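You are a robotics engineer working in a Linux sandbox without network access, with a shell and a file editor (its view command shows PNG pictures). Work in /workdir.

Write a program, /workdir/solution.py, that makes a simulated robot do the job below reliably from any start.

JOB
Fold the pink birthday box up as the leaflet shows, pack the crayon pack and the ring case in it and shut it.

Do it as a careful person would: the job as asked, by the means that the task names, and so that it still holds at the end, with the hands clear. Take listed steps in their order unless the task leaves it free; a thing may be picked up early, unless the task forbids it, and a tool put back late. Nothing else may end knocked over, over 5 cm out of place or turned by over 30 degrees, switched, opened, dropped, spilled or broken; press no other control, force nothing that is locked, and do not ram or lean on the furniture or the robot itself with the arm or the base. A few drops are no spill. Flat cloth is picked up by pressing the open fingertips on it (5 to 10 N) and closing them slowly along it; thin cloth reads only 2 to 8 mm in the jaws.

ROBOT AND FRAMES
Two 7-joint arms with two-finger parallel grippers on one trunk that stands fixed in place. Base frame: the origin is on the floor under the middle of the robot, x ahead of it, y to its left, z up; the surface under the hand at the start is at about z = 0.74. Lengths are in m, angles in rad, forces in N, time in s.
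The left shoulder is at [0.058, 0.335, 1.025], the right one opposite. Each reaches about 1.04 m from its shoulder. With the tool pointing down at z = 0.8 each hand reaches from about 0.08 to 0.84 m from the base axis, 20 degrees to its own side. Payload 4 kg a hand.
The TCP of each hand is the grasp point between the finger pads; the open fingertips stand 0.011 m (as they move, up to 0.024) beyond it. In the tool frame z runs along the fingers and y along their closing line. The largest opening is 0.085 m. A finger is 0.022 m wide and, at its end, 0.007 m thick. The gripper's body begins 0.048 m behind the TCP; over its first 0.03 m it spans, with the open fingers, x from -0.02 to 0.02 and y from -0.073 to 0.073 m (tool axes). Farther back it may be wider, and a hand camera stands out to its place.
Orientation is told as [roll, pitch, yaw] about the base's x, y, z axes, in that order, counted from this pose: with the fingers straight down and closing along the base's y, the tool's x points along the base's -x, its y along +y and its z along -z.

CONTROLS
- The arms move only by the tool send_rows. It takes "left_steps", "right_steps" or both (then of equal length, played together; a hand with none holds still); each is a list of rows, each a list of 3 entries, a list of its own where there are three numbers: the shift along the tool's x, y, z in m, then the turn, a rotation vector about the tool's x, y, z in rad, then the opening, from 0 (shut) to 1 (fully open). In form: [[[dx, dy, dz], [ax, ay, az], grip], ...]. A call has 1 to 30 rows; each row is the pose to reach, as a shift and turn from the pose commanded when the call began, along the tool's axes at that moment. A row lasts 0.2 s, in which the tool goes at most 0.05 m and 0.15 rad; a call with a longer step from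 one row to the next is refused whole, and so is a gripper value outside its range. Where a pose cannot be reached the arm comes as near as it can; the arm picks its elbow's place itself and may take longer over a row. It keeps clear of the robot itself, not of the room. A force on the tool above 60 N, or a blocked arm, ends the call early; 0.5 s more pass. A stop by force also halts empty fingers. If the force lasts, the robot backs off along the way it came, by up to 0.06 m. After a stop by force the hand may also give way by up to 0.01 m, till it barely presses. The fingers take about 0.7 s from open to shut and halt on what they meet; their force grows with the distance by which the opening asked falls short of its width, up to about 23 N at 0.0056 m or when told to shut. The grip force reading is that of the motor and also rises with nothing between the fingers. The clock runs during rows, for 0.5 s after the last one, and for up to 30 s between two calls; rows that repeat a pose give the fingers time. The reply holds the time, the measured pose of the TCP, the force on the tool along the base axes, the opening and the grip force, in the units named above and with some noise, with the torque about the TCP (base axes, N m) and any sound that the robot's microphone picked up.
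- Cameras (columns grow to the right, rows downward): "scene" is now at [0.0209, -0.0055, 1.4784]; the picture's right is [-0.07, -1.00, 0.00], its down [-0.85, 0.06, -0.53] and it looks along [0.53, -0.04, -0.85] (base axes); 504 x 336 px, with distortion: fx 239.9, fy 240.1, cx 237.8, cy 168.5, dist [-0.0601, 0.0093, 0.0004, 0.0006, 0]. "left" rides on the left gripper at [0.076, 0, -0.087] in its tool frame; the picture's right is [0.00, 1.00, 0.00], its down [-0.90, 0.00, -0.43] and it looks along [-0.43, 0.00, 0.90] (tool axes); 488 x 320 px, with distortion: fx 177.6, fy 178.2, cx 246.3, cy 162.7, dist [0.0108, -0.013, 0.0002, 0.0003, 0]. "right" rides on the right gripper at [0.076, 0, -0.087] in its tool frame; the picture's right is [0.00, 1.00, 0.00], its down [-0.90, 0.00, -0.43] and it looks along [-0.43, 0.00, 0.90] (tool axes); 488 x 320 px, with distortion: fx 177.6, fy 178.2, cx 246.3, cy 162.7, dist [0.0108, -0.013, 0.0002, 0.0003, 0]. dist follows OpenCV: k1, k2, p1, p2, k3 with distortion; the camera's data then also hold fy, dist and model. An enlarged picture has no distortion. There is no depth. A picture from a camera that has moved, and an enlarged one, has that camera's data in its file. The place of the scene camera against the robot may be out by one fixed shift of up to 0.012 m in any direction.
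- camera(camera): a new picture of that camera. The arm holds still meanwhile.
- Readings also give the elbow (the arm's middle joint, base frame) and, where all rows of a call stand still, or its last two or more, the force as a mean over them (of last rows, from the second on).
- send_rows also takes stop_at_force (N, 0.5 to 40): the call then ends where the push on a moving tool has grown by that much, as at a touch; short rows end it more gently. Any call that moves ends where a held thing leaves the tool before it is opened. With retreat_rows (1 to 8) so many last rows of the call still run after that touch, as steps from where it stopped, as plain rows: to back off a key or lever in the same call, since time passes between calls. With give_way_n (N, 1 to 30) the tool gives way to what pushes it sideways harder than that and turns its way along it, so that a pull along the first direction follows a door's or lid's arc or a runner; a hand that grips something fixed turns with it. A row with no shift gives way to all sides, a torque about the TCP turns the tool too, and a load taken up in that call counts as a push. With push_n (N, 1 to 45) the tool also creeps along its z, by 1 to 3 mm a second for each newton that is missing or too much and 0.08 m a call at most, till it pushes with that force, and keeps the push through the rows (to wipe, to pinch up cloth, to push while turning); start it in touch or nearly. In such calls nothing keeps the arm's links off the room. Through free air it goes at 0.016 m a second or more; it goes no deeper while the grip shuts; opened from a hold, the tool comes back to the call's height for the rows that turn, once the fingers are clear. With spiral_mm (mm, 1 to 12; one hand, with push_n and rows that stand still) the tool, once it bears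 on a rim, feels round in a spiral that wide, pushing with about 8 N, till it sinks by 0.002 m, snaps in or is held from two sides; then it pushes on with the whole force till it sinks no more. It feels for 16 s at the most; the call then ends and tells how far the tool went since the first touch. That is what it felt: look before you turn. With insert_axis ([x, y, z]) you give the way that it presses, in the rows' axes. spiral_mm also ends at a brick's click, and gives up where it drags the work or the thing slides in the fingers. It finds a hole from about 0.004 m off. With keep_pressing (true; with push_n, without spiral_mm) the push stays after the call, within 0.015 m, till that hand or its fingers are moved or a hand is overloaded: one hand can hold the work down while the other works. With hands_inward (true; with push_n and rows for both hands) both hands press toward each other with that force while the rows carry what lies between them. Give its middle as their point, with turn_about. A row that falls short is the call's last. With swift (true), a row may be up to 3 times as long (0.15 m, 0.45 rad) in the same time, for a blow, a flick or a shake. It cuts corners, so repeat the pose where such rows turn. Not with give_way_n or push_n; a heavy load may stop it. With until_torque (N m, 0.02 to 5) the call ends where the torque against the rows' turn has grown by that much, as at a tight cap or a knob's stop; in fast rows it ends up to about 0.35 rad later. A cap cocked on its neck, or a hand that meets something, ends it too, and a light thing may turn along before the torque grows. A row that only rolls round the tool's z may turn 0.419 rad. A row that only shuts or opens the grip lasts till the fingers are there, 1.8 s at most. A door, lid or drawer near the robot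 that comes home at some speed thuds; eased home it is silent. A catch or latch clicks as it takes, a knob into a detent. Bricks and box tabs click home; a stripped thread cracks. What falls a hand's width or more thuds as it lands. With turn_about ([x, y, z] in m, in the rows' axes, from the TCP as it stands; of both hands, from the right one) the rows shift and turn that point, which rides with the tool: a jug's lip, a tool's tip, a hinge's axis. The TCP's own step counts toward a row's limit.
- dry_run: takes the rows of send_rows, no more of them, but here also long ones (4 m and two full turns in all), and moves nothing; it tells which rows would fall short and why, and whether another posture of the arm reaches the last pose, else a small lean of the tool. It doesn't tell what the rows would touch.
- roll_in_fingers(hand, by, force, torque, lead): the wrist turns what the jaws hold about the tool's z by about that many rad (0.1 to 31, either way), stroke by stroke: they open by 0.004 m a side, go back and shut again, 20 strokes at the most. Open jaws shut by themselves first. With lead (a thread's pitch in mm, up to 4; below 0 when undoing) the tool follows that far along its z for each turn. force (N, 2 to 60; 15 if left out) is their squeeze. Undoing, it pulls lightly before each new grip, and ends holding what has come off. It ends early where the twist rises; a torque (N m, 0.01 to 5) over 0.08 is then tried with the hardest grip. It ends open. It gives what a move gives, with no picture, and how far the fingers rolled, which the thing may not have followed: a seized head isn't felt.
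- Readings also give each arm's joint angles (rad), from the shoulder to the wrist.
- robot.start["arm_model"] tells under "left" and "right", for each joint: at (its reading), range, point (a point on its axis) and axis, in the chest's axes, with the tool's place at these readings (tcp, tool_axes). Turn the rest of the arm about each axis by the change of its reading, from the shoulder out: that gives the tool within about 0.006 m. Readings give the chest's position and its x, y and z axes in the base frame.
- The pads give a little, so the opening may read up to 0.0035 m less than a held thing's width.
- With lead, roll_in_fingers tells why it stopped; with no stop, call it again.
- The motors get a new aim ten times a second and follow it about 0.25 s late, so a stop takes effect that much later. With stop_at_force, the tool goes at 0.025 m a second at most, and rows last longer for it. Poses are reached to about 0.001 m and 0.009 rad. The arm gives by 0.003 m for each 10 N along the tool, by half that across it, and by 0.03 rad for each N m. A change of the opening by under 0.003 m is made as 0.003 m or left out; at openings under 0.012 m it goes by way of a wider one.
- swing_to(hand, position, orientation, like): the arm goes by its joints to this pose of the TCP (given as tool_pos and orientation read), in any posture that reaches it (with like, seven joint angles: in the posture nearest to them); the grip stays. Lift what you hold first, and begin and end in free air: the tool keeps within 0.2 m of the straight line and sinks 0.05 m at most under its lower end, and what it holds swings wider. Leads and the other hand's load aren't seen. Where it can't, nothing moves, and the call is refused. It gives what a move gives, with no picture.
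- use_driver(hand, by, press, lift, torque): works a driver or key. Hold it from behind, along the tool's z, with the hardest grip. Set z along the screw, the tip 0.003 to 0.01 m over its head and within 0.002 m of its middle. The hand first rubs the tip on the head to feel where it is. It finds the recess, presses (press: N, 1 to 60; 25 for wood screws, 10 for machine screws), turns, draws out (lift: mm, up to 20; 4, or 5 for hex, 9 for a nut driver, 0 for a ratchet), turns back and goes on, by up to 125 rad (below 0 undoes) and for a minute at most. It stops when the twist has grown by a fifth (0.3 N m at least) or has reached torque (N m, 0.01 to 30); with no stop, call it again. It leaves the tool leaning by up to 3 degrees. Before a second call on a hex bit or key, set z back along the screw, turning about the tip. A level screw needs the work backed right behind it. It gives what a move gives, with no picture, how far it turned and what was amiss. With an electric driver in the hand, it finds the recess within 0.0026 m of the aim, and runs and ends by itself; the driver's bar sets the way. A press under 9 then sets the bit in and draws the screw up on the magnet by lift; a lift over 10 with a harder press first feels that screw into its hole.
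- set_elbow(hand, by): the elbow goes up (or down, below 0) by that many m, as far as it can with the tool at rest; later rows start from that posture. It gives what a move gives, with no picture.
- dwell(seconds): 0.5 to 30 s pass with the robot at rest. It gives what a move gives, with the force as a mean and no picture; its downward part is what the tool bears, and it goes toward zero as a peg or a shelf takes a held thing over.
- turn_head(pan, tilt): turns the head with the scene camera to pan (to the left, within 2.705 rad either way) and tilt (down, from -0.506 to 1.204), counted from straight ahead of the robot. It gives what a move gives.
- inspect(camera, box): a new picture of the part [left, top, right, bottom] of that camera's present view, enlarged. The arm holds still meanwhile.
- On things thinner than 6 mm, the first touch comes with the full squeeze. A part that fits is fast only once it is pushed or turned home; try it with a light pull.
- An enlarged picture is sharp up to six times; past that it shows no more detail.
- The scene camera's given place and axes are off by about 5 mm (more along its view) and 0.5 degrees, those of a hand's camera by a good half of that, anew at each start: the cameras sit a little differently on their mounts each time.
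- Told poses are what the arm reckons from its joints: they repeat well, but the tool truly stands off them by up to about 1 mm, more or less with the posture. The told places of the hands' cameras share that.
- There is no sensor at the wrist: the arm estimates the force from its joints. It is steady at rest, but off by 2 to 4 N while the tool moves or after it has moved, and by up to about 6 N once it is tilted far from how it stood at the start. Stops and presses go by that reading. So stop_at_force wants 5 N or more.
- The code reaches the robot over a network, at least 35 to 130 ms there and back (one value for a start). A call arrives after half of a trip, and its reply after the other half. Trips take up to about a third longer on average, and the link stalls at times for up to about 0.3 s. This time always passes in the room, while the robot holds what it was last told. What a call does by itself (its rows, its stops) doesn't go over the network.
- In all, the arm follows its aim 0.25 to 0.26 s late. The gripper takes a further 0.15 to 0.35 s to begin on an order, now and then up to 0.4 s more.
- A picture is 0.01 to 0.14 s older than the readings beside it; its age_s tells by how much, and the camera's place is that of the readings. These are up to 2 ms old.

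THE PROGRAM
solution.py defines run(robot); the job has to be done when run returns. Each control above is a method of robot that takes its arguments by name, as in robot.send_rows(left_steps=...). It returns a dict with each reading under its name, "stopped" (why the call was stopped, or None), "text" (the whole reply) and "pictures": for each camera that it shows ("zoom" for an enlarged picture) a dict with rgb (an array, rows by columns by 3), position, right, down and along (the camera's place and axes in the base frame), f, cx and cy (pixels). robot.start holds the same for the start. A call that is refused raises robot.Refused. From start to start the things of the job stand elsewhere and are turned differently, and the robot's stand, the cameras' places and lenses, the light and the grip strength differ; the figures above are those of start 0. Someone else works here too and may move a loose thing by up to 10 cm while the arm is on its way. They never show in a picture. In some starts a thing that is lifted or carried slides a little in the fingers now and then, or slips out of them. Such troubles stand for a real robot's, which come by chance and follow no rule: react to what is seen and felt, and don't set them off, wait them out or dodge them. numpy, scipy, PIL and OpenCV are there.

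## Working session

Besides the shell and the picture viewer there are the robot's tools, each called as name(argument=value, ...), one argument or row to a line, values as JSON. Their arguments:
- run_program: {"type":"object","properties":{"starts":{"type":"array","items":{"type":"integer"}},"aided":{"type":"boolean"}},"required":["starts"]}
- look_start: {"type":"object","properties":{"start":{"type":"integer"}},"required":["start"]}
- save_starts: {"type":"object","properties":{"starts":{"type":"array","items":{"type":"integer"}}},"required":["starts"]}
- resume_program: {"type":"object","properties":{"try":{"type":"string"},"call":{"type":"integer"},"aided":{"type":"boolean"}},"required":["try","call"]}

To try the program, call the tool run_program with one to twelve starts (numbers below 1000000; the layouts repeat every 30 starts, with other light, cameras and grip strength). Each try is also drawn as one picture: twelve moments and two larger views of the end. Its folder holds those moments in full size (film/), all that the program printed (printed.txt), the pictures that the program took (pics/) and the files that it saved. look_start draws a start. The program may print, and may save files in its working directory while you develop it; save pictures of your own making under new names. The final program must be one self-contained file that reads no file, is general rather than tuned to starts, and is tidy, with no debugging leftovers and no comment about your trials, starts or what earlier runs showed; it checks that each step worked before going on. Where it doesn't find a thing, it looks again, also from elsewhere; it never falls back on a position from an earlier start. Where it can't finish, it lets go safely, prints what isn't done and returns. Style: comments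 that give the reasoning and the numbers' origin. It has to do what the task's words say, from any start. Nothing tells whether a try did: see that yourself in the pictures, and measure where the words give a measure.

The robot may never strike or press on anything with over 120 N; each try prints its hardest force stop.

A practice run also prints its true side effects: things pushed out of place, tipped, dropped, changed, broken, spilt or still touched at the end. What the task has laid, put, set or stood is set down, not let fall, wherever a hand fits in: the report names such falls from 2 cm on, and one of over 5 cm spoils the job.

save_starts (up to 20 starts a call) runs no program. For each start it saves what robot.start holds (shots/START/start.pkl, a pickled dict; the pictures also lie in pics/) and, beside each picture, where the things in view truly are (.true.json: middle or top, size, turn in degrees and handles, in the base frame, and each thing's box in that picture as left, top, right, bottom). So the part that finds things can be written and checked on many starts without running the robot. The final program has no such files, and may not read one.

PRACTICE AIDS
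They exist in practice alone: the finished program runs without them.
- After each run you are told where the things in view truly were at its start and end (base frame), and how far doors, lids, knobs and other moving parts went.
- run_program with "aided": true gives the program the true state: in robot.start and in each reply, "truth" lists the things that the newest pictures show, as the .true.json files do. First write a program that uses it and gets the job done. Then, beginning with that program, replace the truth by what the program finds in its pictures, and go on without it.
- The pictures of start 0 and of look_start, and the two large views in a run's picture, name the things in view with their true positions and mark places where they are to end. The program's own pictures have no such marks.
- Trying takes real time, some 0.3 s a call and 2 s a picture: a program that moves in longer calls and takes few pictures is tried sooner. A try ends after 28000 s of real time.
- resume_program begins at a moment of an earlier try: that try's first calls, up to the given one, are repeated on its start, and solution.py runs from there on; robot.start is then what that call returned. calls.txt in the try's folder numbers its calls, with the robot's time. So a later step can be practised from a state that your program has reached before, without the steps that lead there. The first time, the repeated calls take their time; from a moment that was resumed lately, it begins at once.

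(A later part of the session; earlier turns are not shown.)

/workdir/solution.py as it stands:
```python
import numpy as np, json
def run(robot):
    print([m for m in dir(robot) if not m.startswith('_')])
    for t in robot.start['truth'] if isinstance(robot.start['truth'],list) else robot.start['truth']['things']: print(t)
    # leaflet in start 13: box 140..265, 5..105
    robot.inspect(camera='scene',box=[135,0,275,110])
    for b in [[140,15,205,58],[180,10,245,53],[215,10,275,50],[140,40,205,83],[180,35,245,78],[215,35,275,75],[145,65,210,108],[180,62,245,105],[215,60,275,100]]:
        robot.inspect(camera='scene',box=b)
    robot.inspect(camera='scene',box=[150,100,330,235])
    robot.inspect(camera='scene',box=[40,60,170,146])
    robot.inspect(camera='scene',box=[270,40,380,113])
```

```bash
cd /workdir; ls runs/003_start13 runs/003_start13/*/; head -c 1500 runs/003_start13/printed.txt; cat runs/003_start13/calls.txt; python3 -c "
from PIL import Image
import glob
for f in sorted(glob.glob('runs/003_start13/pics/*.png')): print(f,Image.open(f).size)"
```

```text
runs/003_start13:
calls.txt
film
film.png
pics
printed.txt
solution.py

runs/003_start13/film/:
00_0s.png
01_0s.png
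02_0s.png
03_0s.png
04_0s.png
05_0s.png
06_1s.png
07_1s.png
08_1s.png
09_1s.png
10_1s.png
11_1s.png

runs/003_start13/pics/:
000_left.json
000_left.png
000_right.json
000_right.png
000_scene.json
000_scene.png
001_zoom.json
001_zoom.png
002_zoom.json
002_zoom.png
003_zoom.json
003_zoom.png
004_zoom.json
004_zoom.png
005_zoom.json
005_zoom.png
006_zoom.json
006_zoom.png
007_zoom.json
007_zoom.png
008_zoom.json
008_zoom.png
009_zoom.json
009_zoom.png
010_zoom.json
010_zoom.png
011_zoom.json
011_zoom.png
012_zoom.json
012_zoom.png
013_zoom.json
013_zoom.png
['Refused', 'start']
{'name': 'pink birthday box', 'centre': [0.477, -0.067, 0.741], 'size': [0.163, 0.133, 0.003], 'yaw': -71.0, 'tilt': 0, 'foot_top_z': [0.74, 0.743]}
{'name': 'crayon pack', 'centre': [0.502, -0.287, 0.748], 'size': [0.092, 0.055, 0.017], 'yaw': 161.0, 'tilt': 0, 'foot_top_z': [0.74, 0.757]}
{'name': 'pink birthday box inside', 'top': [0.479, -0.066, 0.743], 'size': [0.136, 0.096], 'yaw': -71.0}
{'name': 'ring case', 'centre': [0.454, 0.177, 0.753], 'size': [0.05, 0.05, 0.026], 'yaw': -45.0, 'tilt': 0, 'foot_top_z': [0.74, 0.766]}
{'name': 'pink birthday box right front ear', 'centre': [0.423, -0.198, 0.741], 'handles': [[0.4, -0.201, 0.741]], 'moves': 'turns', 'axis': [-0.32, 0.95, 0.0], 'pivot': [0.451, -0.189, 0.741], 'now': -0.0, 'shut_open': [90.0, 0.0]}
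{'name': 'pink birthday box right side', 'centre': [0.511, -0.169, 0.741], 'moves': 'turns', 'axis': [-0.95, -0.32, 0.0], 'pivot': [0.503, -0.144, 0.741], 'now': -0.0, 'shut_open': [90.0, 0.0]}
{'name': 'pink birthday box right back ear', 'centre': [0.598, -0.139, 0.741], 'handles': [[0.618, -0.128, 0.741]], 'moves': 'turns', 'axis': [0.32, -0.95, 0.0], 'pivot': [0.571, -0.149, 0.741], 'now': 0.0, 'shut_open': [90.0, 0.0]}
{'name': 'pink birthday box left side', 'centre': [0.443, 0.035, 0.741], 'moves': 'turns', 'axis': [0.95, 0.32, 0.0], 'pivot': [0.451, 0.01, 0.741], 'now': -0.0, 'shut_open': [90.0, 0.0]}
{'name': 'pink birthday box front wall', 'centre': [0.39, -0.096, 0.741], 'moves': 'turns', 'ax1 0.1 s inspect
2 0.2 s inspect
3 0.3 s inspect
4 0.4 s inspect
5 0.4 s inspect
6 0.5 s inspect
7 0.6 s inspect
8 0.6 s inspect
9 0.7 s inspect
10 0.8 s inspect
11 0.9 s inspect
12 0.9 s inspect
13 1.0 s inspect
runs/003_start13/pics/000_left.png (488, 320)
runs/003_start13/pics/000_right.png (488, 320)
runs/003_start13/pics/000_scene.png (504, 336)
runs/003_start13/pics/001_zoom.png (504, 332)
runs/003_start13/pics/002_zoom.png (504, 332)
runs/003_start13/pics/003_zoom.png (504, 332)
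runs/003_start13/pics/004_zoom.png (504, 332)
runs/003_start13/pics/005_zoom.png (504, 332)
runs/003_start13/pics/006_zoom.png (504, 332)
runs/003_start13/pics/007_zoom.png (504, 332)
runs/003_start13/pics/008_zoom.png (504, 332)
runs/003_start13/pics/009_zoom.png (504, 332)
runs/003_start13/pics/010_zoom.png (504, 332)
runs/003_start13/pics/011_zoom.png (504, 332)
runs/003_start13/pics/012_zoom.png (504, 332)
runs/003_start13/pics/013_zoom.png (504, 332)
```

```bash
cd /workdir; cat > mont.py <<'EOF'
import sys
from PIL import Image, ImageDraw
import os
def mont(out,cols,files,scale=1.0):
    ims=[Image.open(f).convert('RGB') for f in files]
    w=int(max(i.size[0] for i in ims)*scale);h=int(max(i.size[1] for i in ims)*scale)
    W=Image.new('RGB',(w*cols,h*((len(ims)+cols-1)//cols)))
    for k,i in enumerate(ims):
        i=i.resize((int(i.size[0]*scale),int(i.size[1]*scale)),Image.LANCZOS)
        ImageDraw.Draw(i).text((2,2),os.path.basename(files[k])[:-4],fill=(255,255,0))
        W.paste(i,((k%cols)*w,(k//cols)*h))
    W.save(out)
if __name__=='__main__':
    mont(sys.argv[1],int(sys.argv[2]),sys.argv[4:],float(sys.argv[3]))
EOF
python3 mont.py v/leaf.png 3 1.2 runs/003_start13/pics/00[2-9]_zoom.png runs/003_start13/pics/010_zoom.png; python3 mont.py v/b.png 2 1.5 runs/003_start13/pics/001_zoom.png runs/003_start13/pics/01[123]_zoom.png
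```

```text
(no output)
```

View /workdir/v/leaf.png

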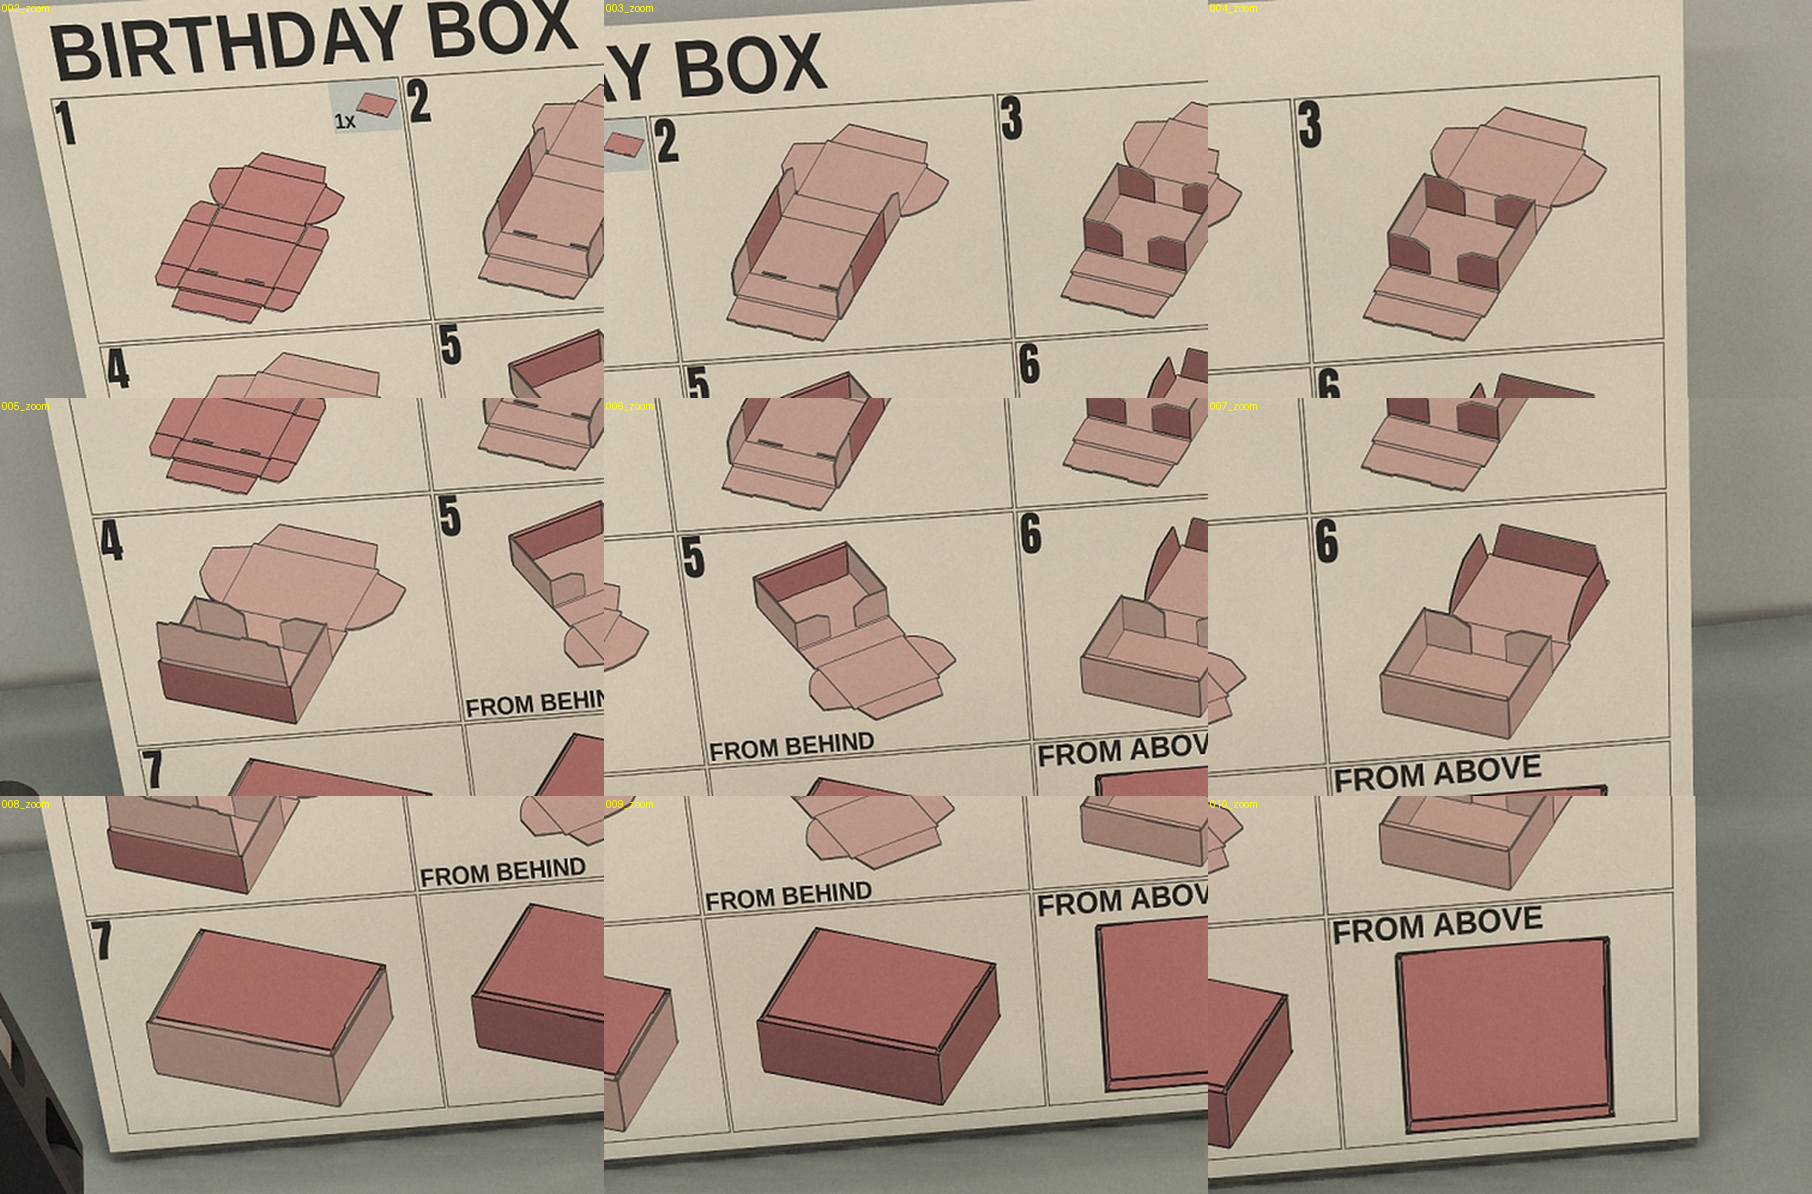

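View /workdir/v/b.png

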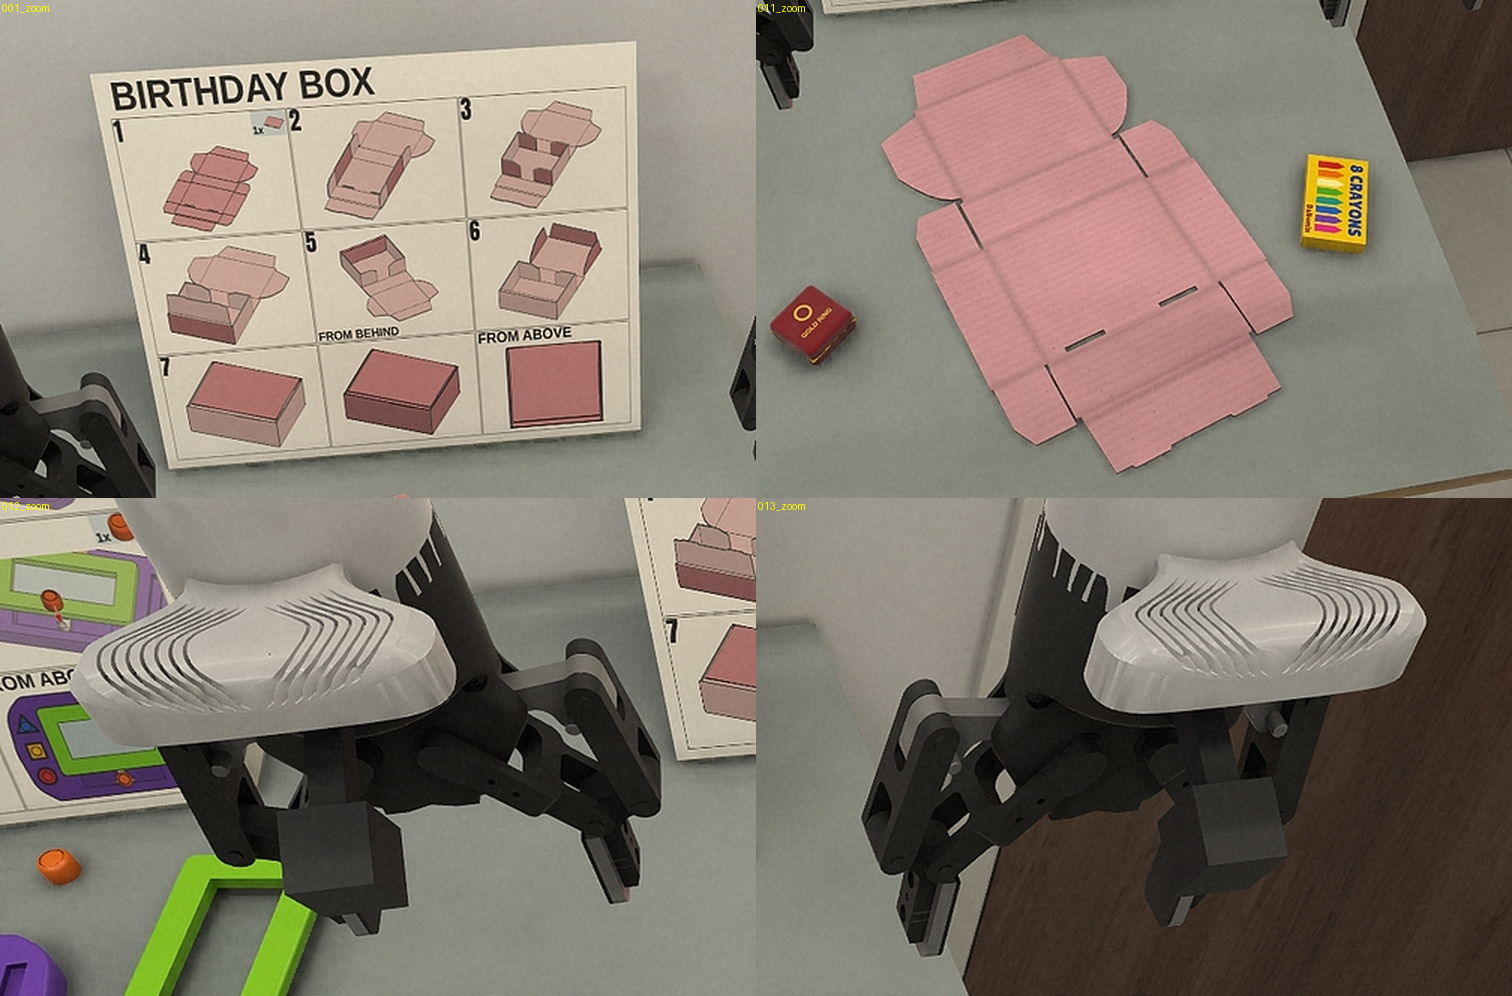

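```bash
cd /workdir; pip list 2>/dev/null; which gcc g++ cc clang; cat > geo.py <<'EOF'
import json,numpy as np,collections
acc=collections.defaultdict(list)
for s in range(30):
    T={}
    for c in ['scene','left','right']:
        for t in json.load(open(f'shots/{s}/pics/000_{c}.true.json'))['things']: T[t['name']]=t
    b=T['pink birthday box']; c=np.array(b['centre'][:2])
    # refine yaw by symmetric pairs
    d=np.zeros(2)
    for n in ['side','front ear','back ear','lid wing']:
        if 'pink birthday box left '+n in T and 'pink birthday box right '+n in T:
            d+=np.array(T['pink birthday box right '+n]['centre'][:2])-T['pink birthday box left '+n]['centre'][:2]
    a=np.arctan2(d[1],d[0]); R=np.array([[np.cos(a),np.sin(a)],[-np.sin(a),np.cos(a)]])
    for n,t in T.items():
        if n.startswith('pink'):
            for k in ['centre','pivot','top','handles']:
                if k in t:
                    p=np.array(t[k]).reshape(-1,3)[0]
                    acc[n[18:],k].append([*(R@(p[:2]-c)),p[2]])
for k in sorted(acc): print(k,len(acc[k]),np.round(np.mean(acc[k],0)*1000,1),np.round(np.std(acc[k],0)*1000,1))
EOF
python3 geo.py
```

```text
('', 'centre') 30 [  0.    0.  741.4] [0.  0.  0.5]
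('back wall', 'centre') 30 [1.000e-01 9.230e+01 7.414e+02] [0.4 0.4 0.5]
('back wall', 'pivot') 30 [ -0.   66.6 741.5] [0.4 0.4 0.5]
('front wall', 'centre') 28 [-1.000e-01 -9.230e+01  7.413e+02] [0.4 0.4 0.5]
('front wall', 'pivot') 28 [-1.000e-01 -6.650e+01  7.414e+02] [0.3 0.4 0.5]
('inner wall', 'centre') 19 [-2.000e-01 -1.497e+02  7.414e+02] [0.4 0.5 0.5]
('inner wall', 'handles') 19 [  -0.  -166.8  741.4] [0.4 0.4 0.5]
('inner wall', 'pivot') 19 [  -0.  -124.4  741.4] [0.5 0.4 0.5]
('inside', 'top') 30 [ -0.    1.7 743. ] [0.4 0.5 0. ]
('left back ear', 'centre') 27 [-107.1   91.7  741.4] [0.4 0.3 0.5]
('left back ear', 'handles') 27 [-96.8 113.7 741.4] [0.4 0.4 0.5]
('left back ear', 'pivot') 27 [-107.8   63.2  741.4] [0.4 0.4 0.5]
('left front ear', 'centre') 28 [-107.1  -92.4  741.4] [0.4 0.3 0.5]
('left front ear', 'handles') 28 [ -96.9 -115.2  741.4] [0.4 0.4 0.5]
('left front ear', 'pivot') 28 [-107.7  -63.2  741.4] [0.4 0.3 0.5]
('left lid wing', 'centre') 22 [-96.  182.2 741.2] [0.4 0.3 0.4]
('left lid wing', 'handles') 22 [-112.1  194.5  741.2] [0.5 0.4 0.4]
('left lid wing', 'pivot') 22 [-77.1 179.4 741.2] [0.4 0.4 0.4]
('left side', 'centre') 29 [-107.2    0.   741.4] [0.4 0.4 0.5]
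('left side', 'pivot') 29 [-8.150e+01 -1.000e-01  7.414e+02] [0.4 0.4 0.5]
('lid', 'centre') 26 [1.000e-01 1.792e+02 7.414e+02] [0.4 0.3 0.5]
('lid', 'pivot') 26 [ -0.  117.7 741.1] [0.4 0.4 0.3]
('lid flap', 'centre') 12 [1.000e-01 2.617e+02 7.412e+02] [0.5 0.4 0.4]
('lid flap', 'handles') 12 [ -0.  275.7 741.2] [0.6 0.5 0.4]
('lid flap', 'pivot') 12 [-3.000e-01  2.405e+02  7.412e+02] [0.4 0.4 0.4]
('right back ear', 'centre') 29 [107.   91.7 741.4] [0.4 0.4 0.5]
('right back ear', 'handles') 29 [102.8 113.8 741.4] [0.3 0.4 0.5]
('right back ear', 'pivot') 29 [107.7  63.2 741.3] [0.4 0.5 0.5]
('right front ear', 'centre') 28 [107.  -92.5 741.3] [0.4 0.4 0.5]
('right front ear', 'handles') 28 [ 102.7 -115.2  741.3] [0.5 0.4 0.5]
('right front ear', 'pivot') 28 [107.7 -63.2 741.3] [0.3 0.5 0.5]
('right lid wing', 'centre') 26 [ 95.9 182.2 741.5] [0.4 0.4 0.5]
('right lid wing', 'handles') 26 [112.1 194.4 741.5] [0.4 0.4 0.5]
('right lid wing', 'pivot') 26 [ 76.9 179.3 741.4] [0.4 0.4 0.5]
('right side', 'centre') 29 [ 1.072e+02 -1.000e-01  7.413e+02] [0.4 0.3 0.5]
('right side', 'pivot') 29 [ 81.5   0.  741.4] [0.3 0.4 0.5]
('wall top', 'centre') 23 [  -0.  -121.2  741.4] [0.4 0.4 0.5]
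('wall top', 'pivot') 23 [-1.000e-01 -1.176e+02  7.414e+02] [0.6 0.4 0.5]which: no gcc in (/usr/local/sbin:/usr/local/bin:/usr/sbin:/usr/bin:/sbin:/bin)
which: no g++ in (/usr/local/sbin:/usr/local/bin:/usr/sbin:/usr/bin:/sbin:/bin)
which: no cc in (/usr/local/sbin:/usr/local/bin:/usr/sbin:/usr/bin:/sbin:/bin)
which: no clang in (/usr/local/sbin:/usr/local/bin:/usr/sbin:/usr/bin:/sbin:/bin)
```

```bash
cd /workdir; cat > lib.py <<'EOF'
import numpy as np, cv2, pickle
from scipy.spatial.transform import Rotation as Rot
np.set_printoptions(precision=1,suppress=True,linewidth=200)
R0=np.diag([-1.,1,-1])
rad=np.radians
def Rx(a): return Rot.from_rotvec([rad(a),0,0]).as_matrix()
def Ry(a): return Rot.from_rotvec([0,rad(a),0]).as_matrix()
def Rz(a): return Rot.from_rotvec([0,0,rad(a)]).as_matrix()
def V(*a): return np.array(a,float)
def ext(w):
    "fingertip beyond TCP (mm) at opening w (mm)"
    return 11+np.sqrt(57.5**2-(37-(85.2-w)/2)**2)-44
class Bot:
    "all in mm; poses (p,R,w) of the TCP in base frame"
    def __init__(s,robot):
        s.r=robot; s.last=robot.start; s.cmd={}; s.T={}; s.n=0
        for h in ('left','right'):
            p,R=s.meas(h); s.cmd[h]=(p,R,min(85.,s.last[h+'_width']*1000))
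        s.take(robot.start)
    def take(s,rep):
        if 'left_tool_pos' in rep: s.last=rep
        for t in rep.get('truth',[]) or []: s.T[t['name'].replace('pink birthday box','').strip() or 'box']=dict(t,n=s.n)
        return rep
    def call(s,name,**k):
        s.n+=1
        return s.take(getattr(s.r,name)(**k))
    def meas(s,h):
        return V(*s.last[h+'_tool_pos'])*1000, Rot.from_euler('xyz',s.last[h+'_orientation']).as_matrix()@R0
    def force(s,h): return V(*s.last[h+'_contact_force'])
    def sync(s,h):
        p,R=s.meas(h); s.cmd[h]=(p,R,s.cmd[h][2])
    def rows(s,h,path):
        p0,Rc,_=s.cmd[h]
        return [[list(Rc.T@(p-p0)/1000),list(Rot.from_matrix(Rc.T@R).as_rotvec()),float(np.clip(w/85,0,1))] for p,R,w in path]
    def play(s,left=None,right=None,**k):
        P={h:list(p) for h,p in (('left',left),('right',right)) if p}
        n=max(len(p) for p in P.values())
        for p in P.values(): p+= [p[-1]]*(n-len(p))
        for i in range(0,n,30):
            rep=s.call('send_rows',**{h+'_steps':s.rows(h,p[i:i+30]) for h,p in P.items()},**k)
            for h,p in P.items(): s.cmd[h]=p[i:i+30][-1]
            if rep['stopped']:
                print('STOP',s.n,rep['stopped'])
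                for h in P: s.sync(h)
                break
        return rep
    def line(s,a,b,step=40,turn=0.13):
        rv=Rot.from_matrix(a[1].T@b[1]).as_rotvec()
        n=int(max(1,np.ceil(np.linalg.norm(b[0]-a[0])/step),np.ceil(np.linalg.norm(rv)/turn)))
        return [(a[0]+(b[0]-a[0])*t,a[1]@Rot.from_rotvec(rv*t).as_matrix(),a[2]+(b[2]-a[2])*t) for t in np.arange(1,n+1)/n]
    def path(s,h,poses,step=40,turn=0.13):
        out=[];a=s.cmd[h]
        for b in poses:
            out+=s.line(a,b,step,turn); a=b
        return out
    def go(s,left=None,right=None,step=40,turn=0.13,**k):
        return s.play(left and s.path('left',left,step,turn),right and s.path('right',right,step,turn),**k)
    def look(s,cam='scene',box=None):
        rep=s.call('camera',camera=cam) if box is None else s.call('inspect',camera=cam,box=[float(b) for b in box])
        return list(rep['pictures'].values())[0]
    def frame(s):
        T=s.T; b=T['box']
        d=V(0,0,0)
        for n in ['side','front ear','back ear','lid wing']:
            if 'left '+n in T and 'right '+n in T and T['left '+n]['n']==b['n']==T['right '+n]['n'] and n=='side':
                d+=V(*T['right '+n]['pivot'])-T['left '+n]['pivot']
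        a=np.degrees(np.arctan2(d[1],d[0])) if d.any() else b['yaw']
        a=b['yaw']+np.clip((a-b['yaw']+180)%360-180,-.5,.5)
        s.o=V(b['centre'][0]*1000,b['centre'][1]*1000,740); s.B=Rz(a); s.yaw=a
    def W(s,p): return s.o+s.B@V(*p)
    def tip(s,p,R,w,off=(0,0,0)):
        "pose with the point off (tool frame, from the middle of the fingertips) at p, both in the box frame"
        Rw=s.B@R
        return (s.W(p)-Rw@(V(*off)+V(0,0,ext(w))),Rw,w)
    def where(s,h,off=(0,0,0)):
        p,R=s.meas(h); w=s.last[h+'_width']*1000
        return s.B.T@(p+R@(V(*off)+V(0,0,ext(w)))-s.o)
    def angles(s):
        return {k:t['now'] for k,t in s.T.items() if 'now' in t and t['n']==s.n and abs(t['now'])>0.4}
    def show(s,tag=''):
        print(s.n,tag,'t=%.0f'%s.last['t'],*['%s tip %s F %s w %.1f'%(h[0],s.where(h),s.B.T@s.force(h),s.last[h+'_width']*1000) for h in ('left','right')],s.angles())
def ori(yaw=0,lean=0,toward=0):
    """box-frame orientation; yaw 0: camera side (tool x) toward the box's front (-Y), closing along X.
    lean: the wrist is moved by that many degrees toward the direction `toward` (deg, 0=+X, 90=+Y)"""
    ax=V(-np.sin(rad(toward)),np.cos(rad(toward)),0)
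    return Rot.from_rotvec(ax*rad(lean)).as_matrix()@Rz(yaw+90)@R0
def project(pic,P):
    d=np.atleast_2d(P)-V(*pic['position'])*1000
    z=d@pic['along']; x=d@pic['right']/z; y=d@pic['down']/z
    if pic.get('dist') is not None:
        k1,k2,p1,p2,k3=pic['dist']; r2=x*x+y*y; f=1+k1*r2+k2*r2*r2+k3*r2**3
        x,y=x*f+2*p1*x*y+p2*(r2+2*x*x),y*f+p1*(r2+2*y*y)+2*p2*x*y
    return np.stack([x*pic['f']+pic['cx'],y*pic.get('fy',pic['f'])+pic['cy']],-1)
EOF
cat > mk.sh <<'EOF'
#!/bin/bash
cat lib.py "$@" > solution.py
EOF
chmod +x mk.sh
cat > e1.py <<'EOF'
def run(robot):
    b=Bot(robot); b.frame(); print(b.o,b.yaw)
    # look straight down with the left camera
    def campose(p):
        R=b.B@ori(0,25.5,90)
        return (b.W(p)-R@V(76,0,-87),R,85)
    for p in ([0,-90,230],[0,150,230]):
        rep=b.go(left=[campose(p)])
        print(rep['text']); print(rep.keys(), rep['pictures'].keys())
        print('err',b.meas('left')[0]-b.cmd['left'][0],np.degrees(Rot.from_matrix(b.meas('left')[1]@b.cmd['left'][1].T).as_rotvec())*10)
        b.look('left')
        b.look('left',[110,10,380,280])
    b.go(left=[b.tip([-30,0,60],ori(),0)]); b.show()
    b.sync('left')
    b.go(left=[b.tip([-30,0,10],ori(),0)]); b.show()
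    rep=b.go(left=[b.tip([-30,0,-5],ori(),0)],stop_at_force=8,step=3); b.show(); print(rep['text'])
    b.call('dwell',seconds=1); b.show()
    b.go(right=[b.tip([160,0,60],ori(),0)]); b.show()
    b.sync('right')
    b.go(right=[b.tip([160,0,6],ori(),0)]); b.show()
    for z in (3,2,1,0,-1,-2,-3,-4,0,3):
        b.go(right=[b.tip([160,0,z],ori(),0)]); b.show(z)
    b.look('scene'); b.look('right')
EOF
./mk.sh e1.py
```

```text
(no output)
```

run_program(
  starts=[26],
  aided=true,
)

```text
start 26: the program ran to its end; ended at 22 s after 24 calls; force stops 0; side effects: party box is still touched; picture: runs/004_start26/film.png
truly, at the start (base frame, m): pink birthday box middle [0.537, 0.013, 0.742], turned -95.0 degrees; crayon pack middle [0.508, -0.294, 0.748], turned 164.0 degrees; pink birthday box inside top [0.538, 0.013, 0.743], turned -95.0 degrees; ring case middle [0.579, 0.247, 0.753], turned 128.0 degrees; pink birthday box right side middle [0.527, -0.093, 0.742], turned to -0.0 degrees (shut 90.0, open 0.0); pink birthday box right front ear middle [0.435, -0.085, 0.742], turned to -0.0 degrees (shut 90.0, open 0.0); pink birthday box right back ear middle [0.619, -0.101, 0.742], turned to -0.0 degrees (shut 90.0, open 0.0); pink birthday box left front ear middle [0.454, 0.128, 0.742], turned to -0.0 degrees (shut 90.0, open 0.0); pink birthday box left side middle [0.546, 0.12, 0.742], turned to -0.0 degrees (shut 90.0, open 0.0); pink birthday box left back ear middle [0.638, 0.112, 0.742], turned to -0.0 degrees (shut 90.0, open 0.0); pink birthday box right lid wing middle [0.71, -0.099, 0.742], turned to -0.0 degrees (shut 90.0, open 0.0); pink birthday box front wall middle [0.445, 0.022, 0.742], turned to -0.1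 degrees (shut 90.0, open 0.0); pink birthday box back wall middle [0.629, 0.005, 0.742], turned to -0.0 degrees (shut 90.0, open 0.0); pink birthday box wall top middle [0.416, 0.024, 0.742], turned to -0.0 degrees (shut 90.0, open 0.0); pink birthday box inner wall middle [0.388, 0.027, 0.742], turned to 0.0 degrees (shut 90.0, open 0.0); pink birthday box lid middle [0.715, -0.003, 0.742], turned to 0.1 degrees (shut 90.0, open 0.0)
truly, at the end (base frame, m): pink birthday box middle [0.537, 0.013, 0.741], turned -95.0 degrees; crayon pack middle [0.508, -0.294, 0.748], turned 164.0 degrees; pink birthday box inside top [0.538, 0.013, 0.743], turned -95.0 degrees; ring case middle [0.579, 0.247, 0.753], turned 128.0 degrees; pink birthday box right side middle [0.527, -0.093, 0.741], turned to -0.0 degrees (shut 90.0, open 0.0); pink birthday box left side middle [0.546, 0.12, 0.742], turned to 0.0 degrees (shut 90.0, open 0.0); pink birthday box front wall middle [0.445, 0.022, 0.742], turned to 0.0 degrees (shut 90.0, open 0.0); pink birthday box back wall middle [0.629, 0.005, 0.741], turned to -0.0 degrees (shut 90.0, open 0.0); pink birthday box right front ear middle [0.435, -0.085, 0.742], turned to 0.0 degrees (shut 90.0, open 0.0); pink birthday box right back ear middle [0.619, -0.101, 0.742], turned to 0.0 degrees (shut 90.0, open 0.0); pink birthday box left back ear middle [0.638, 0.112, 0.742], turned to 0.0 degrees (shut 90.0, open 0.0); pink birthday box left front ear middle [0.454, 0.128, 0.742], turned to -0.0 degrees (shut 90.0, open 0.0); pink birthday box wall top middle [0.416, 0.024, 0.742], turned to -0.0 degrees (shut 90.0, open 0.0); pink birthday box inner wall middle [0.388, 0.027, 0.742], turned to -0.0 degrees (shut 90.0, open 0.0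); pink birthday box lid middle [0.715, -0.003, 0.742], turned to 0.1 degrees (shut 90.0, open 0.0); pink birthday box left lid wing middle [0.727, 0.093, 0.742], turned to -0.0 degrees (shut 90.0, open 0.0)
truly, parts that move: pink birthday box right side turns from 90 (shut) to 0 (open) degrees: -0 at the start, -0 to -0 on the way, -0 at the end; pink birthday box right front ear turns from 90 (shut) to 0 (open) degrees: -0 at the start, -0 to -0 on the way, 0 at the end; pink birthday box right back ear turns from 90 (shut) to 0 (open) degrees: -0 at the start, -0 to -0 on the way, 0 at the end; pink birthday box left front ear turns from 90 (shut) to 0 (open) degrees: -0 at the start, -0 to -0 on the way, -0 at the end; pink birthday box left side turns from 90 (shut) to 0 (open) degrees: -0 at the start, -0 to -0 on the way, 0 at the end; pink birthday box left back ear turns from 90 (shut) to 0 (open) degrees: -0 at the start, -0 to -0 on the way, 0 at the end; pink birthday box right lid wing turns from 90 (shut) to 0 (open) degrees: -0 at the start, -0 to -0 on the way, -0 at the end; pink birthday box front wall turns from 90 (shut) to 0 (open) degrees: -0.1 at the start, -0.1 to 0 on the way, 0 at the end
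9 -1.7  1. ] w 0.0 r tip [204.9  -9.  263.5] F [0.7 1.4 0. ] w 85.3 {}
t: 9.3
left_tool_pos: [0.539, 0.0416, 0.7667]
left_orientation: [-0.002, 0.002, -0.099]
left_contact_force: [-1.6, 1.1, 1.0]
left_torque: [-0.27, -0.34, 0.21]
left_width: 0.0
left_gripper_force: 15.4
left_joint angles: [0.136, 1.063, -0.806, 1.4, 0.822, 1.031, 2.131]
left_elbow: [0.423, 0.288, 1.233]
right_tool_pos: [0.5092, -0.1902, 1.0145]
right_orientation: [0.0, -0.002, -0.002]
right_contact_force: [1.3, -0.8, 0.0]
right_torque: [0.15, 0.23, -0.18]
right_width: 0.0853
right_gripper_force: 0.0
right_joint angles: [-0.225, 0.557, -0.883, 1.417, 0.431, 1.367, 2.471]
right_elbow: [0.2709, -0.3861, 1.3848]
left joints allow a turn about the tool's z of: [1.047, -6.283]
chest position: [-0.0, -0.0, 1.0249]
chest axes: [[1.0, 0.0, 0.0], [0.0, 1.0, 0.0], [0.0, 0.0, 1.0]]
head pan, tilt: [-0.058, 0.972]
stopped in row 5 (left hand): the force on the tool changed by as much as was asked; the commanded pose now lies on the row's line, as far along as the tool got
10  t=11 l tip [-28.6  -0.5   2.5] F [-0.7 -1.5  0.7] w 0.0 r tip [204.9  -9.  263.5] F [0.8 1.5 0. ] w 85.3 {}
11  t=12 l tip [-28.7  -0.5   2.6] F [-0.7 -1.3  0.4] w 0.0 r tip [160.    0.3  59.3] F [0.7 1.3 0.3] w 0.0 {}
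12  t=13 l tip [-28.6  -0.5   2.5] F [-0.5 -1.4  0.5] w 0.0 r tip [160.3  -0.7   6.8] F [1.5 1.9 1.6] w 0.0 {}
13 3 t=14 l tip [-28.7  -0.5   2.5] F [-0.4 -1.3  0.5] w 0.0 r tip [160.   -0.6   3.5] F [1.5 0.5 0.5] w 0.0 {}
14 2 t=15 l tip [-28.7  -0.5   2.5] F [-0.5 -1.2  0.7] w 0.0 r tip [159.8  -0.5   2.4] F [2.2 0.2 0.6] w 0.0 {}
15 1 t=16 l tip [-28.7  -0.5   2.5] F [-0.7 -1.3  0.6] w 0.0 r tip [160.1  -0.5   1.3] F [1.3 1.1 0.7] w 0.0 {}
16 0 t=16 l tip [-28.7  -0.5   2.5] F [-0.7 -1.7  0.8] w 0.0 r tip [160.1   0.3   0.1] F [1.3 0.6 0.1] w 0.0 {}
17 -1 t=17 l tip [-28.7  -0.5   2.5] F [-0.6 -1.6  0.7] w 0.0 r tip [160.    0.6  -0.2] F [1.4 1.  1.5] w 0.0 {}
18 -2 t=18 l tip [-28.7  -0.5   2.5] F [-0.6 -1.6  0.6] w 0.0 r tip [159.9   0.3  -0.2] F [1.4 2.3 2.4] w 0.0 {}
19 -3 t=19 l tip [-28.7  -0.5   2.5] F [-0.6 -1.4  0.7] w 0.0 r tip [159.9   0.1  -0.2] F [1.9 1.2 4.6] w 0.0 {}
20 -4 t=19 l tip [-28.7  -0.5   2.5] F [-0.4 -1.3  0.5] w 0.0 r tip [159.9   0.1  -0.3] F [2.3 0.5 6.6] w 0.0 {}
21 0 t=21 l tip [-28.7  -0.5   2.5] F [-0.7 -1.5  0.6] w 0.0 r tip [160.1   0.5   0.6] F [1.7 1.4 0.7] w 0.0 {}
22 3 t=22 l tip [-28.7  -0.5   2.5] F [-0.6 -1.4  0.6] w 0.0 r tip [160.1  -0.8   3. ] F [0.4 1.4 1. ] w 0.0 {}
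```

```bash
cd /workdir; head -c 4500 runs/004_start26/printed.txt; ls runs/004_start26/pics; cat runs/004_start26/pics/002*.json
```

```text
[537.  13. 740.] -95.25780916895471
t: 2.0
left_tool_pos: [0.4785, 0.0185, 0.8584]
left_orientation: [0.004, 0.452, -0.09]
left_contact_force: [-1.1, 0.4, -0.6]
left_torque: [-0.07, -0.17, 0.13]
left_width: 0.0853
left_gripper_force: 0.0
left_joint angles: [0.194, 1.183, -1.012, 0.953, 0.579, 1.684, 2.274]
left_elbow: [0.442, 0.264, 1.1888]
right_tool_pos: [0.5092, -0.1901, 1.0145]
right_orientation: [-0.002, -0.002, -0.002]
right_contact_force: [0.0, -0.6, -0.5]
right_torque: [0.12, 0.01, -0.05]
right_width: 0.0853
right_gripper_force: 0.1
right_joint angles: [-0.225, 0.557, -0.883, 1.417, 0.431, 1.367, 2.471]
right_elbow: [0.2709, -0.3861, 1.3848]
left joints allow a turn about the tool's z of: [0.873, -6.109]
chest position: [-0.0, -0.0, 1.0249]
chest axes: [[1.0, 0.0, 0.0], [0.0, 1.0, 0.0], [0.0, 0.0, 1.0]]
head pan, tilt: [-0.058, 0.972]
dict_keys(['stopped', 'text', 't', 'left_tool_pos', 'left_orientation', 'left_contact_force', 'left_torque', 'left_width', 'left_gripper_force', 'left_joint angles', 'left_elbow', 'right_tool_pos', 'right_orientation', 'right_contact_force', 'right_torque', 'right_width', 'right_gripper_force', 'right_joint angles', 'right_elbow', "left joints allow a turn about the tool's z of", 'chest position', 'chest axes', 'head pan, tilt', 'truth', 'pictures']) dict_keys([])
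err [ 0.1  0.1 -0.4] [2.4 3.8 0. ]
t: 3.6
left_tool_pos: [0.5705, 0.0101, 0.8588]
left_orientation: [-0.005, 0.445, -0.092]
left_contact_force: [-1.2, -0.1, -0.6]
left_torque: [-0.16, -0.17, 0.01]
left_width: 0.0853
left_gripper_force: 0.1
left_joint angles: [0.424, 1.386, -0.908, 0.162, 0.668, 2.046, 2.618]
left_elbow: [0.4391, 0.1671, 1.1069]
left hand out of reach, approached as far as the arm can: row 3 (row 3: joint 6 at its end (1 is at the shoulder); short by 0.01 m and 0.0 rad)
right_tool_pos: [0.5092, -0.1903, 1.0145]
right_orientation: [0.0, -0.002, -0.002]
right_contact_force: [-0.2, -1.3, -0.1]
right_torque: [0.2, -0.01, -0.07]
right_width: 0.0853
right_gripper_force: 0.0
right_joint angles: [-0.225, 0.557, -0.883, 1.417, 0.431, 1.367, 2.471]
right_elbow: [0.2709, -0.3861, 1.3848]
left joints allow a turn about the tool's z of: [0.349, -5.585]
chest position: [-0.0, -0.0, 1.0249]
chest axes: [[1.0, -0.0001, 0.0], [0.0001, 1.0, 0.0], [0.0, 0.0, 1.0]]
head pan, tilt: [-0.058, 0.972]
dict_keys(['stopped', 'text', 't', 'left_tool_pos', 'left_orientation', 'left_contact_force', 'left_torque', 'left_width', 'left_gripper_force', 'left_joint angles', 'left_elbow', 'left hand out of reach, approached as far as the arm can', 'right_tool_pos', 'right_orientation', 'right_contact_force', 'right_torque', 'right_width', 'right_gripper_force', 'right_joint angles', 'right_elbow', "left joints allow a turn about the tool's z of", 'chest position', 'chest axes', 'head pan, tilt', 'truth', 'pictures']) dict_keys([])
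err [-146.9   13.7    0. ] [-2.6  0.2  1.1]
7  t=6 l tip [ -30.2 -146.7   59.8] F [ 0.6 -0.2  0.9] w 0.0 r tip [204.8  -9.  263.6] F [0.5 1.2 0.4] w 85.3 {}
8  t=8 l tip [-29.1  -0.2  10. ] F [-0.7 -1.8 -0.5] w 0.0 r tip [205.   -9.  263.6] F [ 0.9  1.4 -0.2] w 85.3 {}
STOP 9 stopped in row 5 (left hand): the force on the tool changed by as much as was asked; the commanded pose now lies on the row's line, as far along as the tool got
9  t=9 l tip [-28.6  -0.7   2.5] F [-0.9 -1.7  1. ] w 0.0 r tip [204.9  -9.  263.5] F [0.7 1.4 0. ] w 85.3 {}
t: 9.3
left_tool_pos: [0.539, 0.0416, 0.7667]
left_orientation: [-0.002, 0.002, -0.099]
left_contact_force: [-1.6, 1.1, 1.0]
left_torque: [-0.27, -0.34, 0.21]
left_width: 0.0
left_gripper_force: 15.4
left_joint angles: [0.136, 1.063, -0.806, 1.4, 0.822, 1.031, 2.131]
left_elbow: [0.423, 0.288, 1.233]
right_tool_pos: [0.5092, -0.1902, 1.0145]
right_orientation: [0.0, -0.002, -0.002]
right_contact_force: [1.3, -0.8, 0.0]
right_torque: [0.15, 0.23, -0.18]
right_width: 0.0853
right_gripper_force: 0.0
right_joint angles: [-0.225, 0.557, -0.883, 1.417, 0.431, 1.367, 2.471]
right_elbow: [0.2709, -0.3861, 1.3848]
left joints allow a turn about the tool's z of: [1.047, -6.283]
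chest position: [-0.0, -0.0, 1.0249]
chest axes: [[1.0, 0.0, 0.0], [0.0, 1.0, 0.0], [0.0, 0.0, 1.0]]
head pan, tilt: [-0.058, 0.972]
stopped in row 5 (left hand): the force on the tool changed by as much as was asked; the commanded pose now lies on the row's line, as far along as the tool got
10  t=11 l tip [-28.6  -0.5   2.5] F [-0.7 -1.5  0.7] w 0.0 r tip [204.9  -9.  263.5] F [0.8 1.5 0. ] w 85.3 {}
11  t=12000_left.json
000_left.png
000_right.json
000_right.png
000_scene.json
000_scene.png
002_left.json
002_left.png
003_zoom.json
003_zoom.png
005_left.json
005_left.png
006_zoom.json
006_zoom.png
026_scene.json
026_scene.png
027_right.json
027_right.png
{"position": [0.4477, 0.0219, 0.9695], "right": [0.0928, 0.9956, 0.0037], "down": [0.9956, -0.0928, -0.0078], "along": [-0.0075, 0.0043, -1.0], "f": 177.6, "cx": 246.3, "cy": 162.7, "fy": 178.2, "dist": [0.0108, -0.013, 0.0002, 0.0003, 0], "model": "radial", "age_s": 0.038}
```

View /workdir/runs/004_start26/film.png

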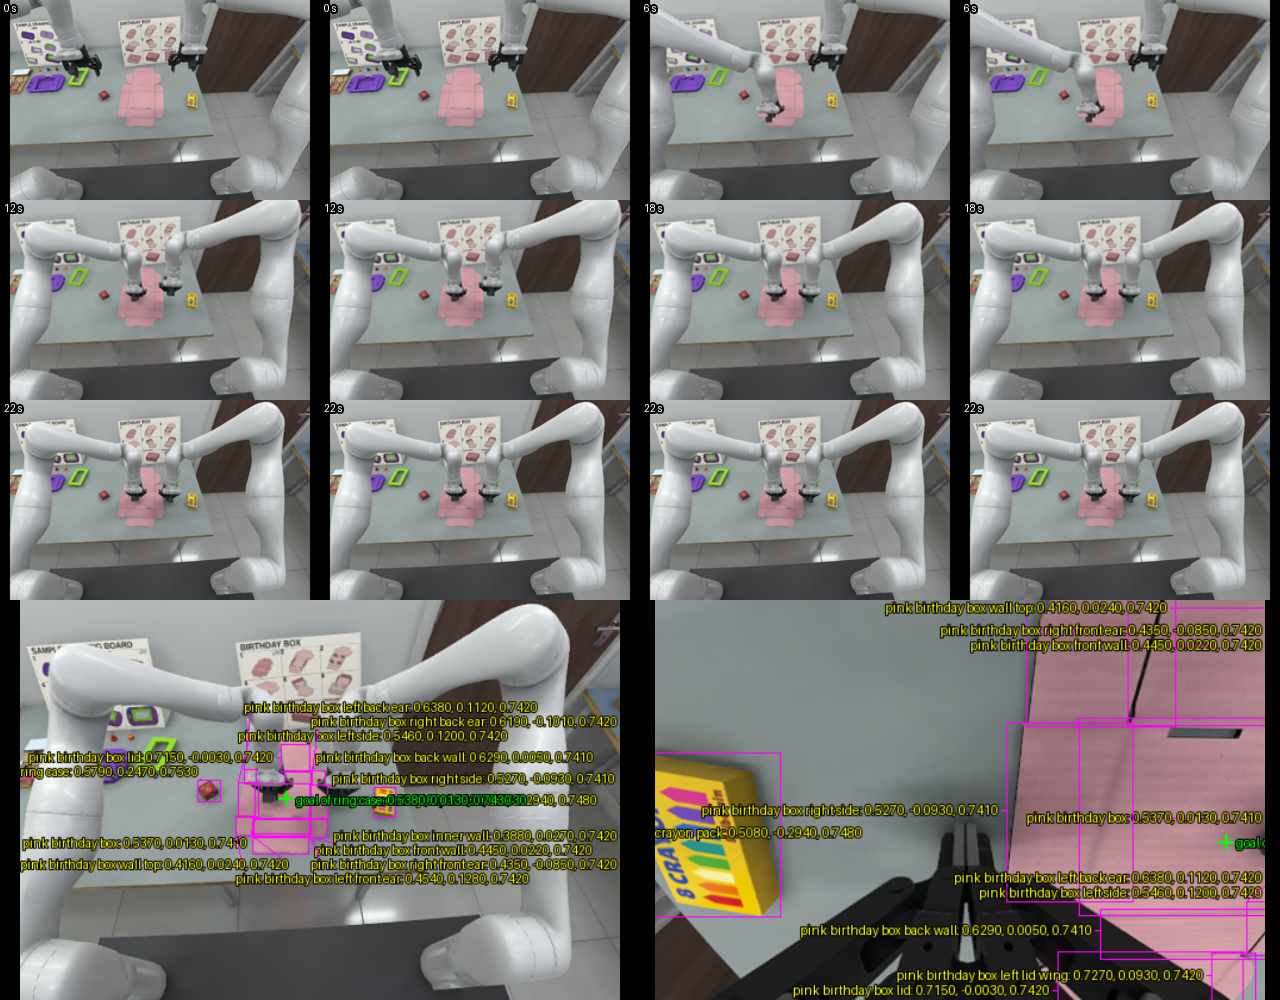

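```bash
cd /workdir; cat > rect.py <<'EOF'
from lib import *
import json
from PIL import Image
def load(f):
    d=json.load(open(f+'.json')); d['rgb']=np.array(Image.open(f+'.png').convert('RGB'))
    for k in('right','down','along','position'): d[k]=np.array(d[k])
    return d
def rectify(pic,o,yaw,x0,x1,y0,y1,z=3,s=4,grid=True):
    X,Y=np.meshgrid(np.arange(x0,x1,1/s),np.arange(y1,y0,-1/s))
    P=np.stack([X.ravel(),Y.ravel(),np.full(X.size,z)],1)@Rz(yaw).T+o
    uv=project(pic,P).reshape(*X.shape,2).astype(np.float32)
    im=cv2.remap(pic['rgb'],uv[...,0],uv[...,1],cv2.INTER_CUBIC)
    if grid:
        g=im.copy()
        for x in range(int(np.ceil(x0/10))*10,x1,10):
            cv2.line(g,(int((x-x0)*s),0),(int((x-x0)*s),im.shape[0]),(0,0,255) if x%50==0 else (0,120,0),1)
            if x%20==0: cv2.putText(im,str(x),(int((x-x0)*s),12),0,.4,(255,255,0))
        for y in range(int(np.ceil(y0/10))*10,y1,10):
            cv2.line(g,(0,int((y1-y)*s)),(im.shape[1],int((y1-y)*s)),(0,0,255) if y%50==0 else (0,120,0),1)
            if y%20==0: cv2.putText(im,str(y),(0,int((y1-y)*s)),0,.4,(255,255,0))
        im=cv2.addWeighted(im,.75,g,.25,0)
    return im
if __name__=='__main__':
    o=V(537.2,13.3,740)
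    a=rectify(load('runs/004_start26/pics/003_zoom'),o,-95.1,-150,150,-190,10,s=5)
    Image.fromarray(a).save('v/r1.png')
    a=rectify(load('runs/003_start13/pics/011_zoom'),V(477,-67,740),-71.2,-150,150,20,300,s=5)
    Image.fromarray(a).save('v/r2.png')
EOF
python3 rect.py; cat runs/004_start26/pics/003_zoom.json
```

```text
{"position": [0.4474, 0.0219, 0.9694], "right": [0.0933, 0.9956, 0.0033], "down": [0.9956, -0.0933, -0.0078], "along": [-0.0075, 0.0039, -1.0], "f": 210.5, "cx": 245.7, "cy": 182.1, "age_s": 0.022}
```

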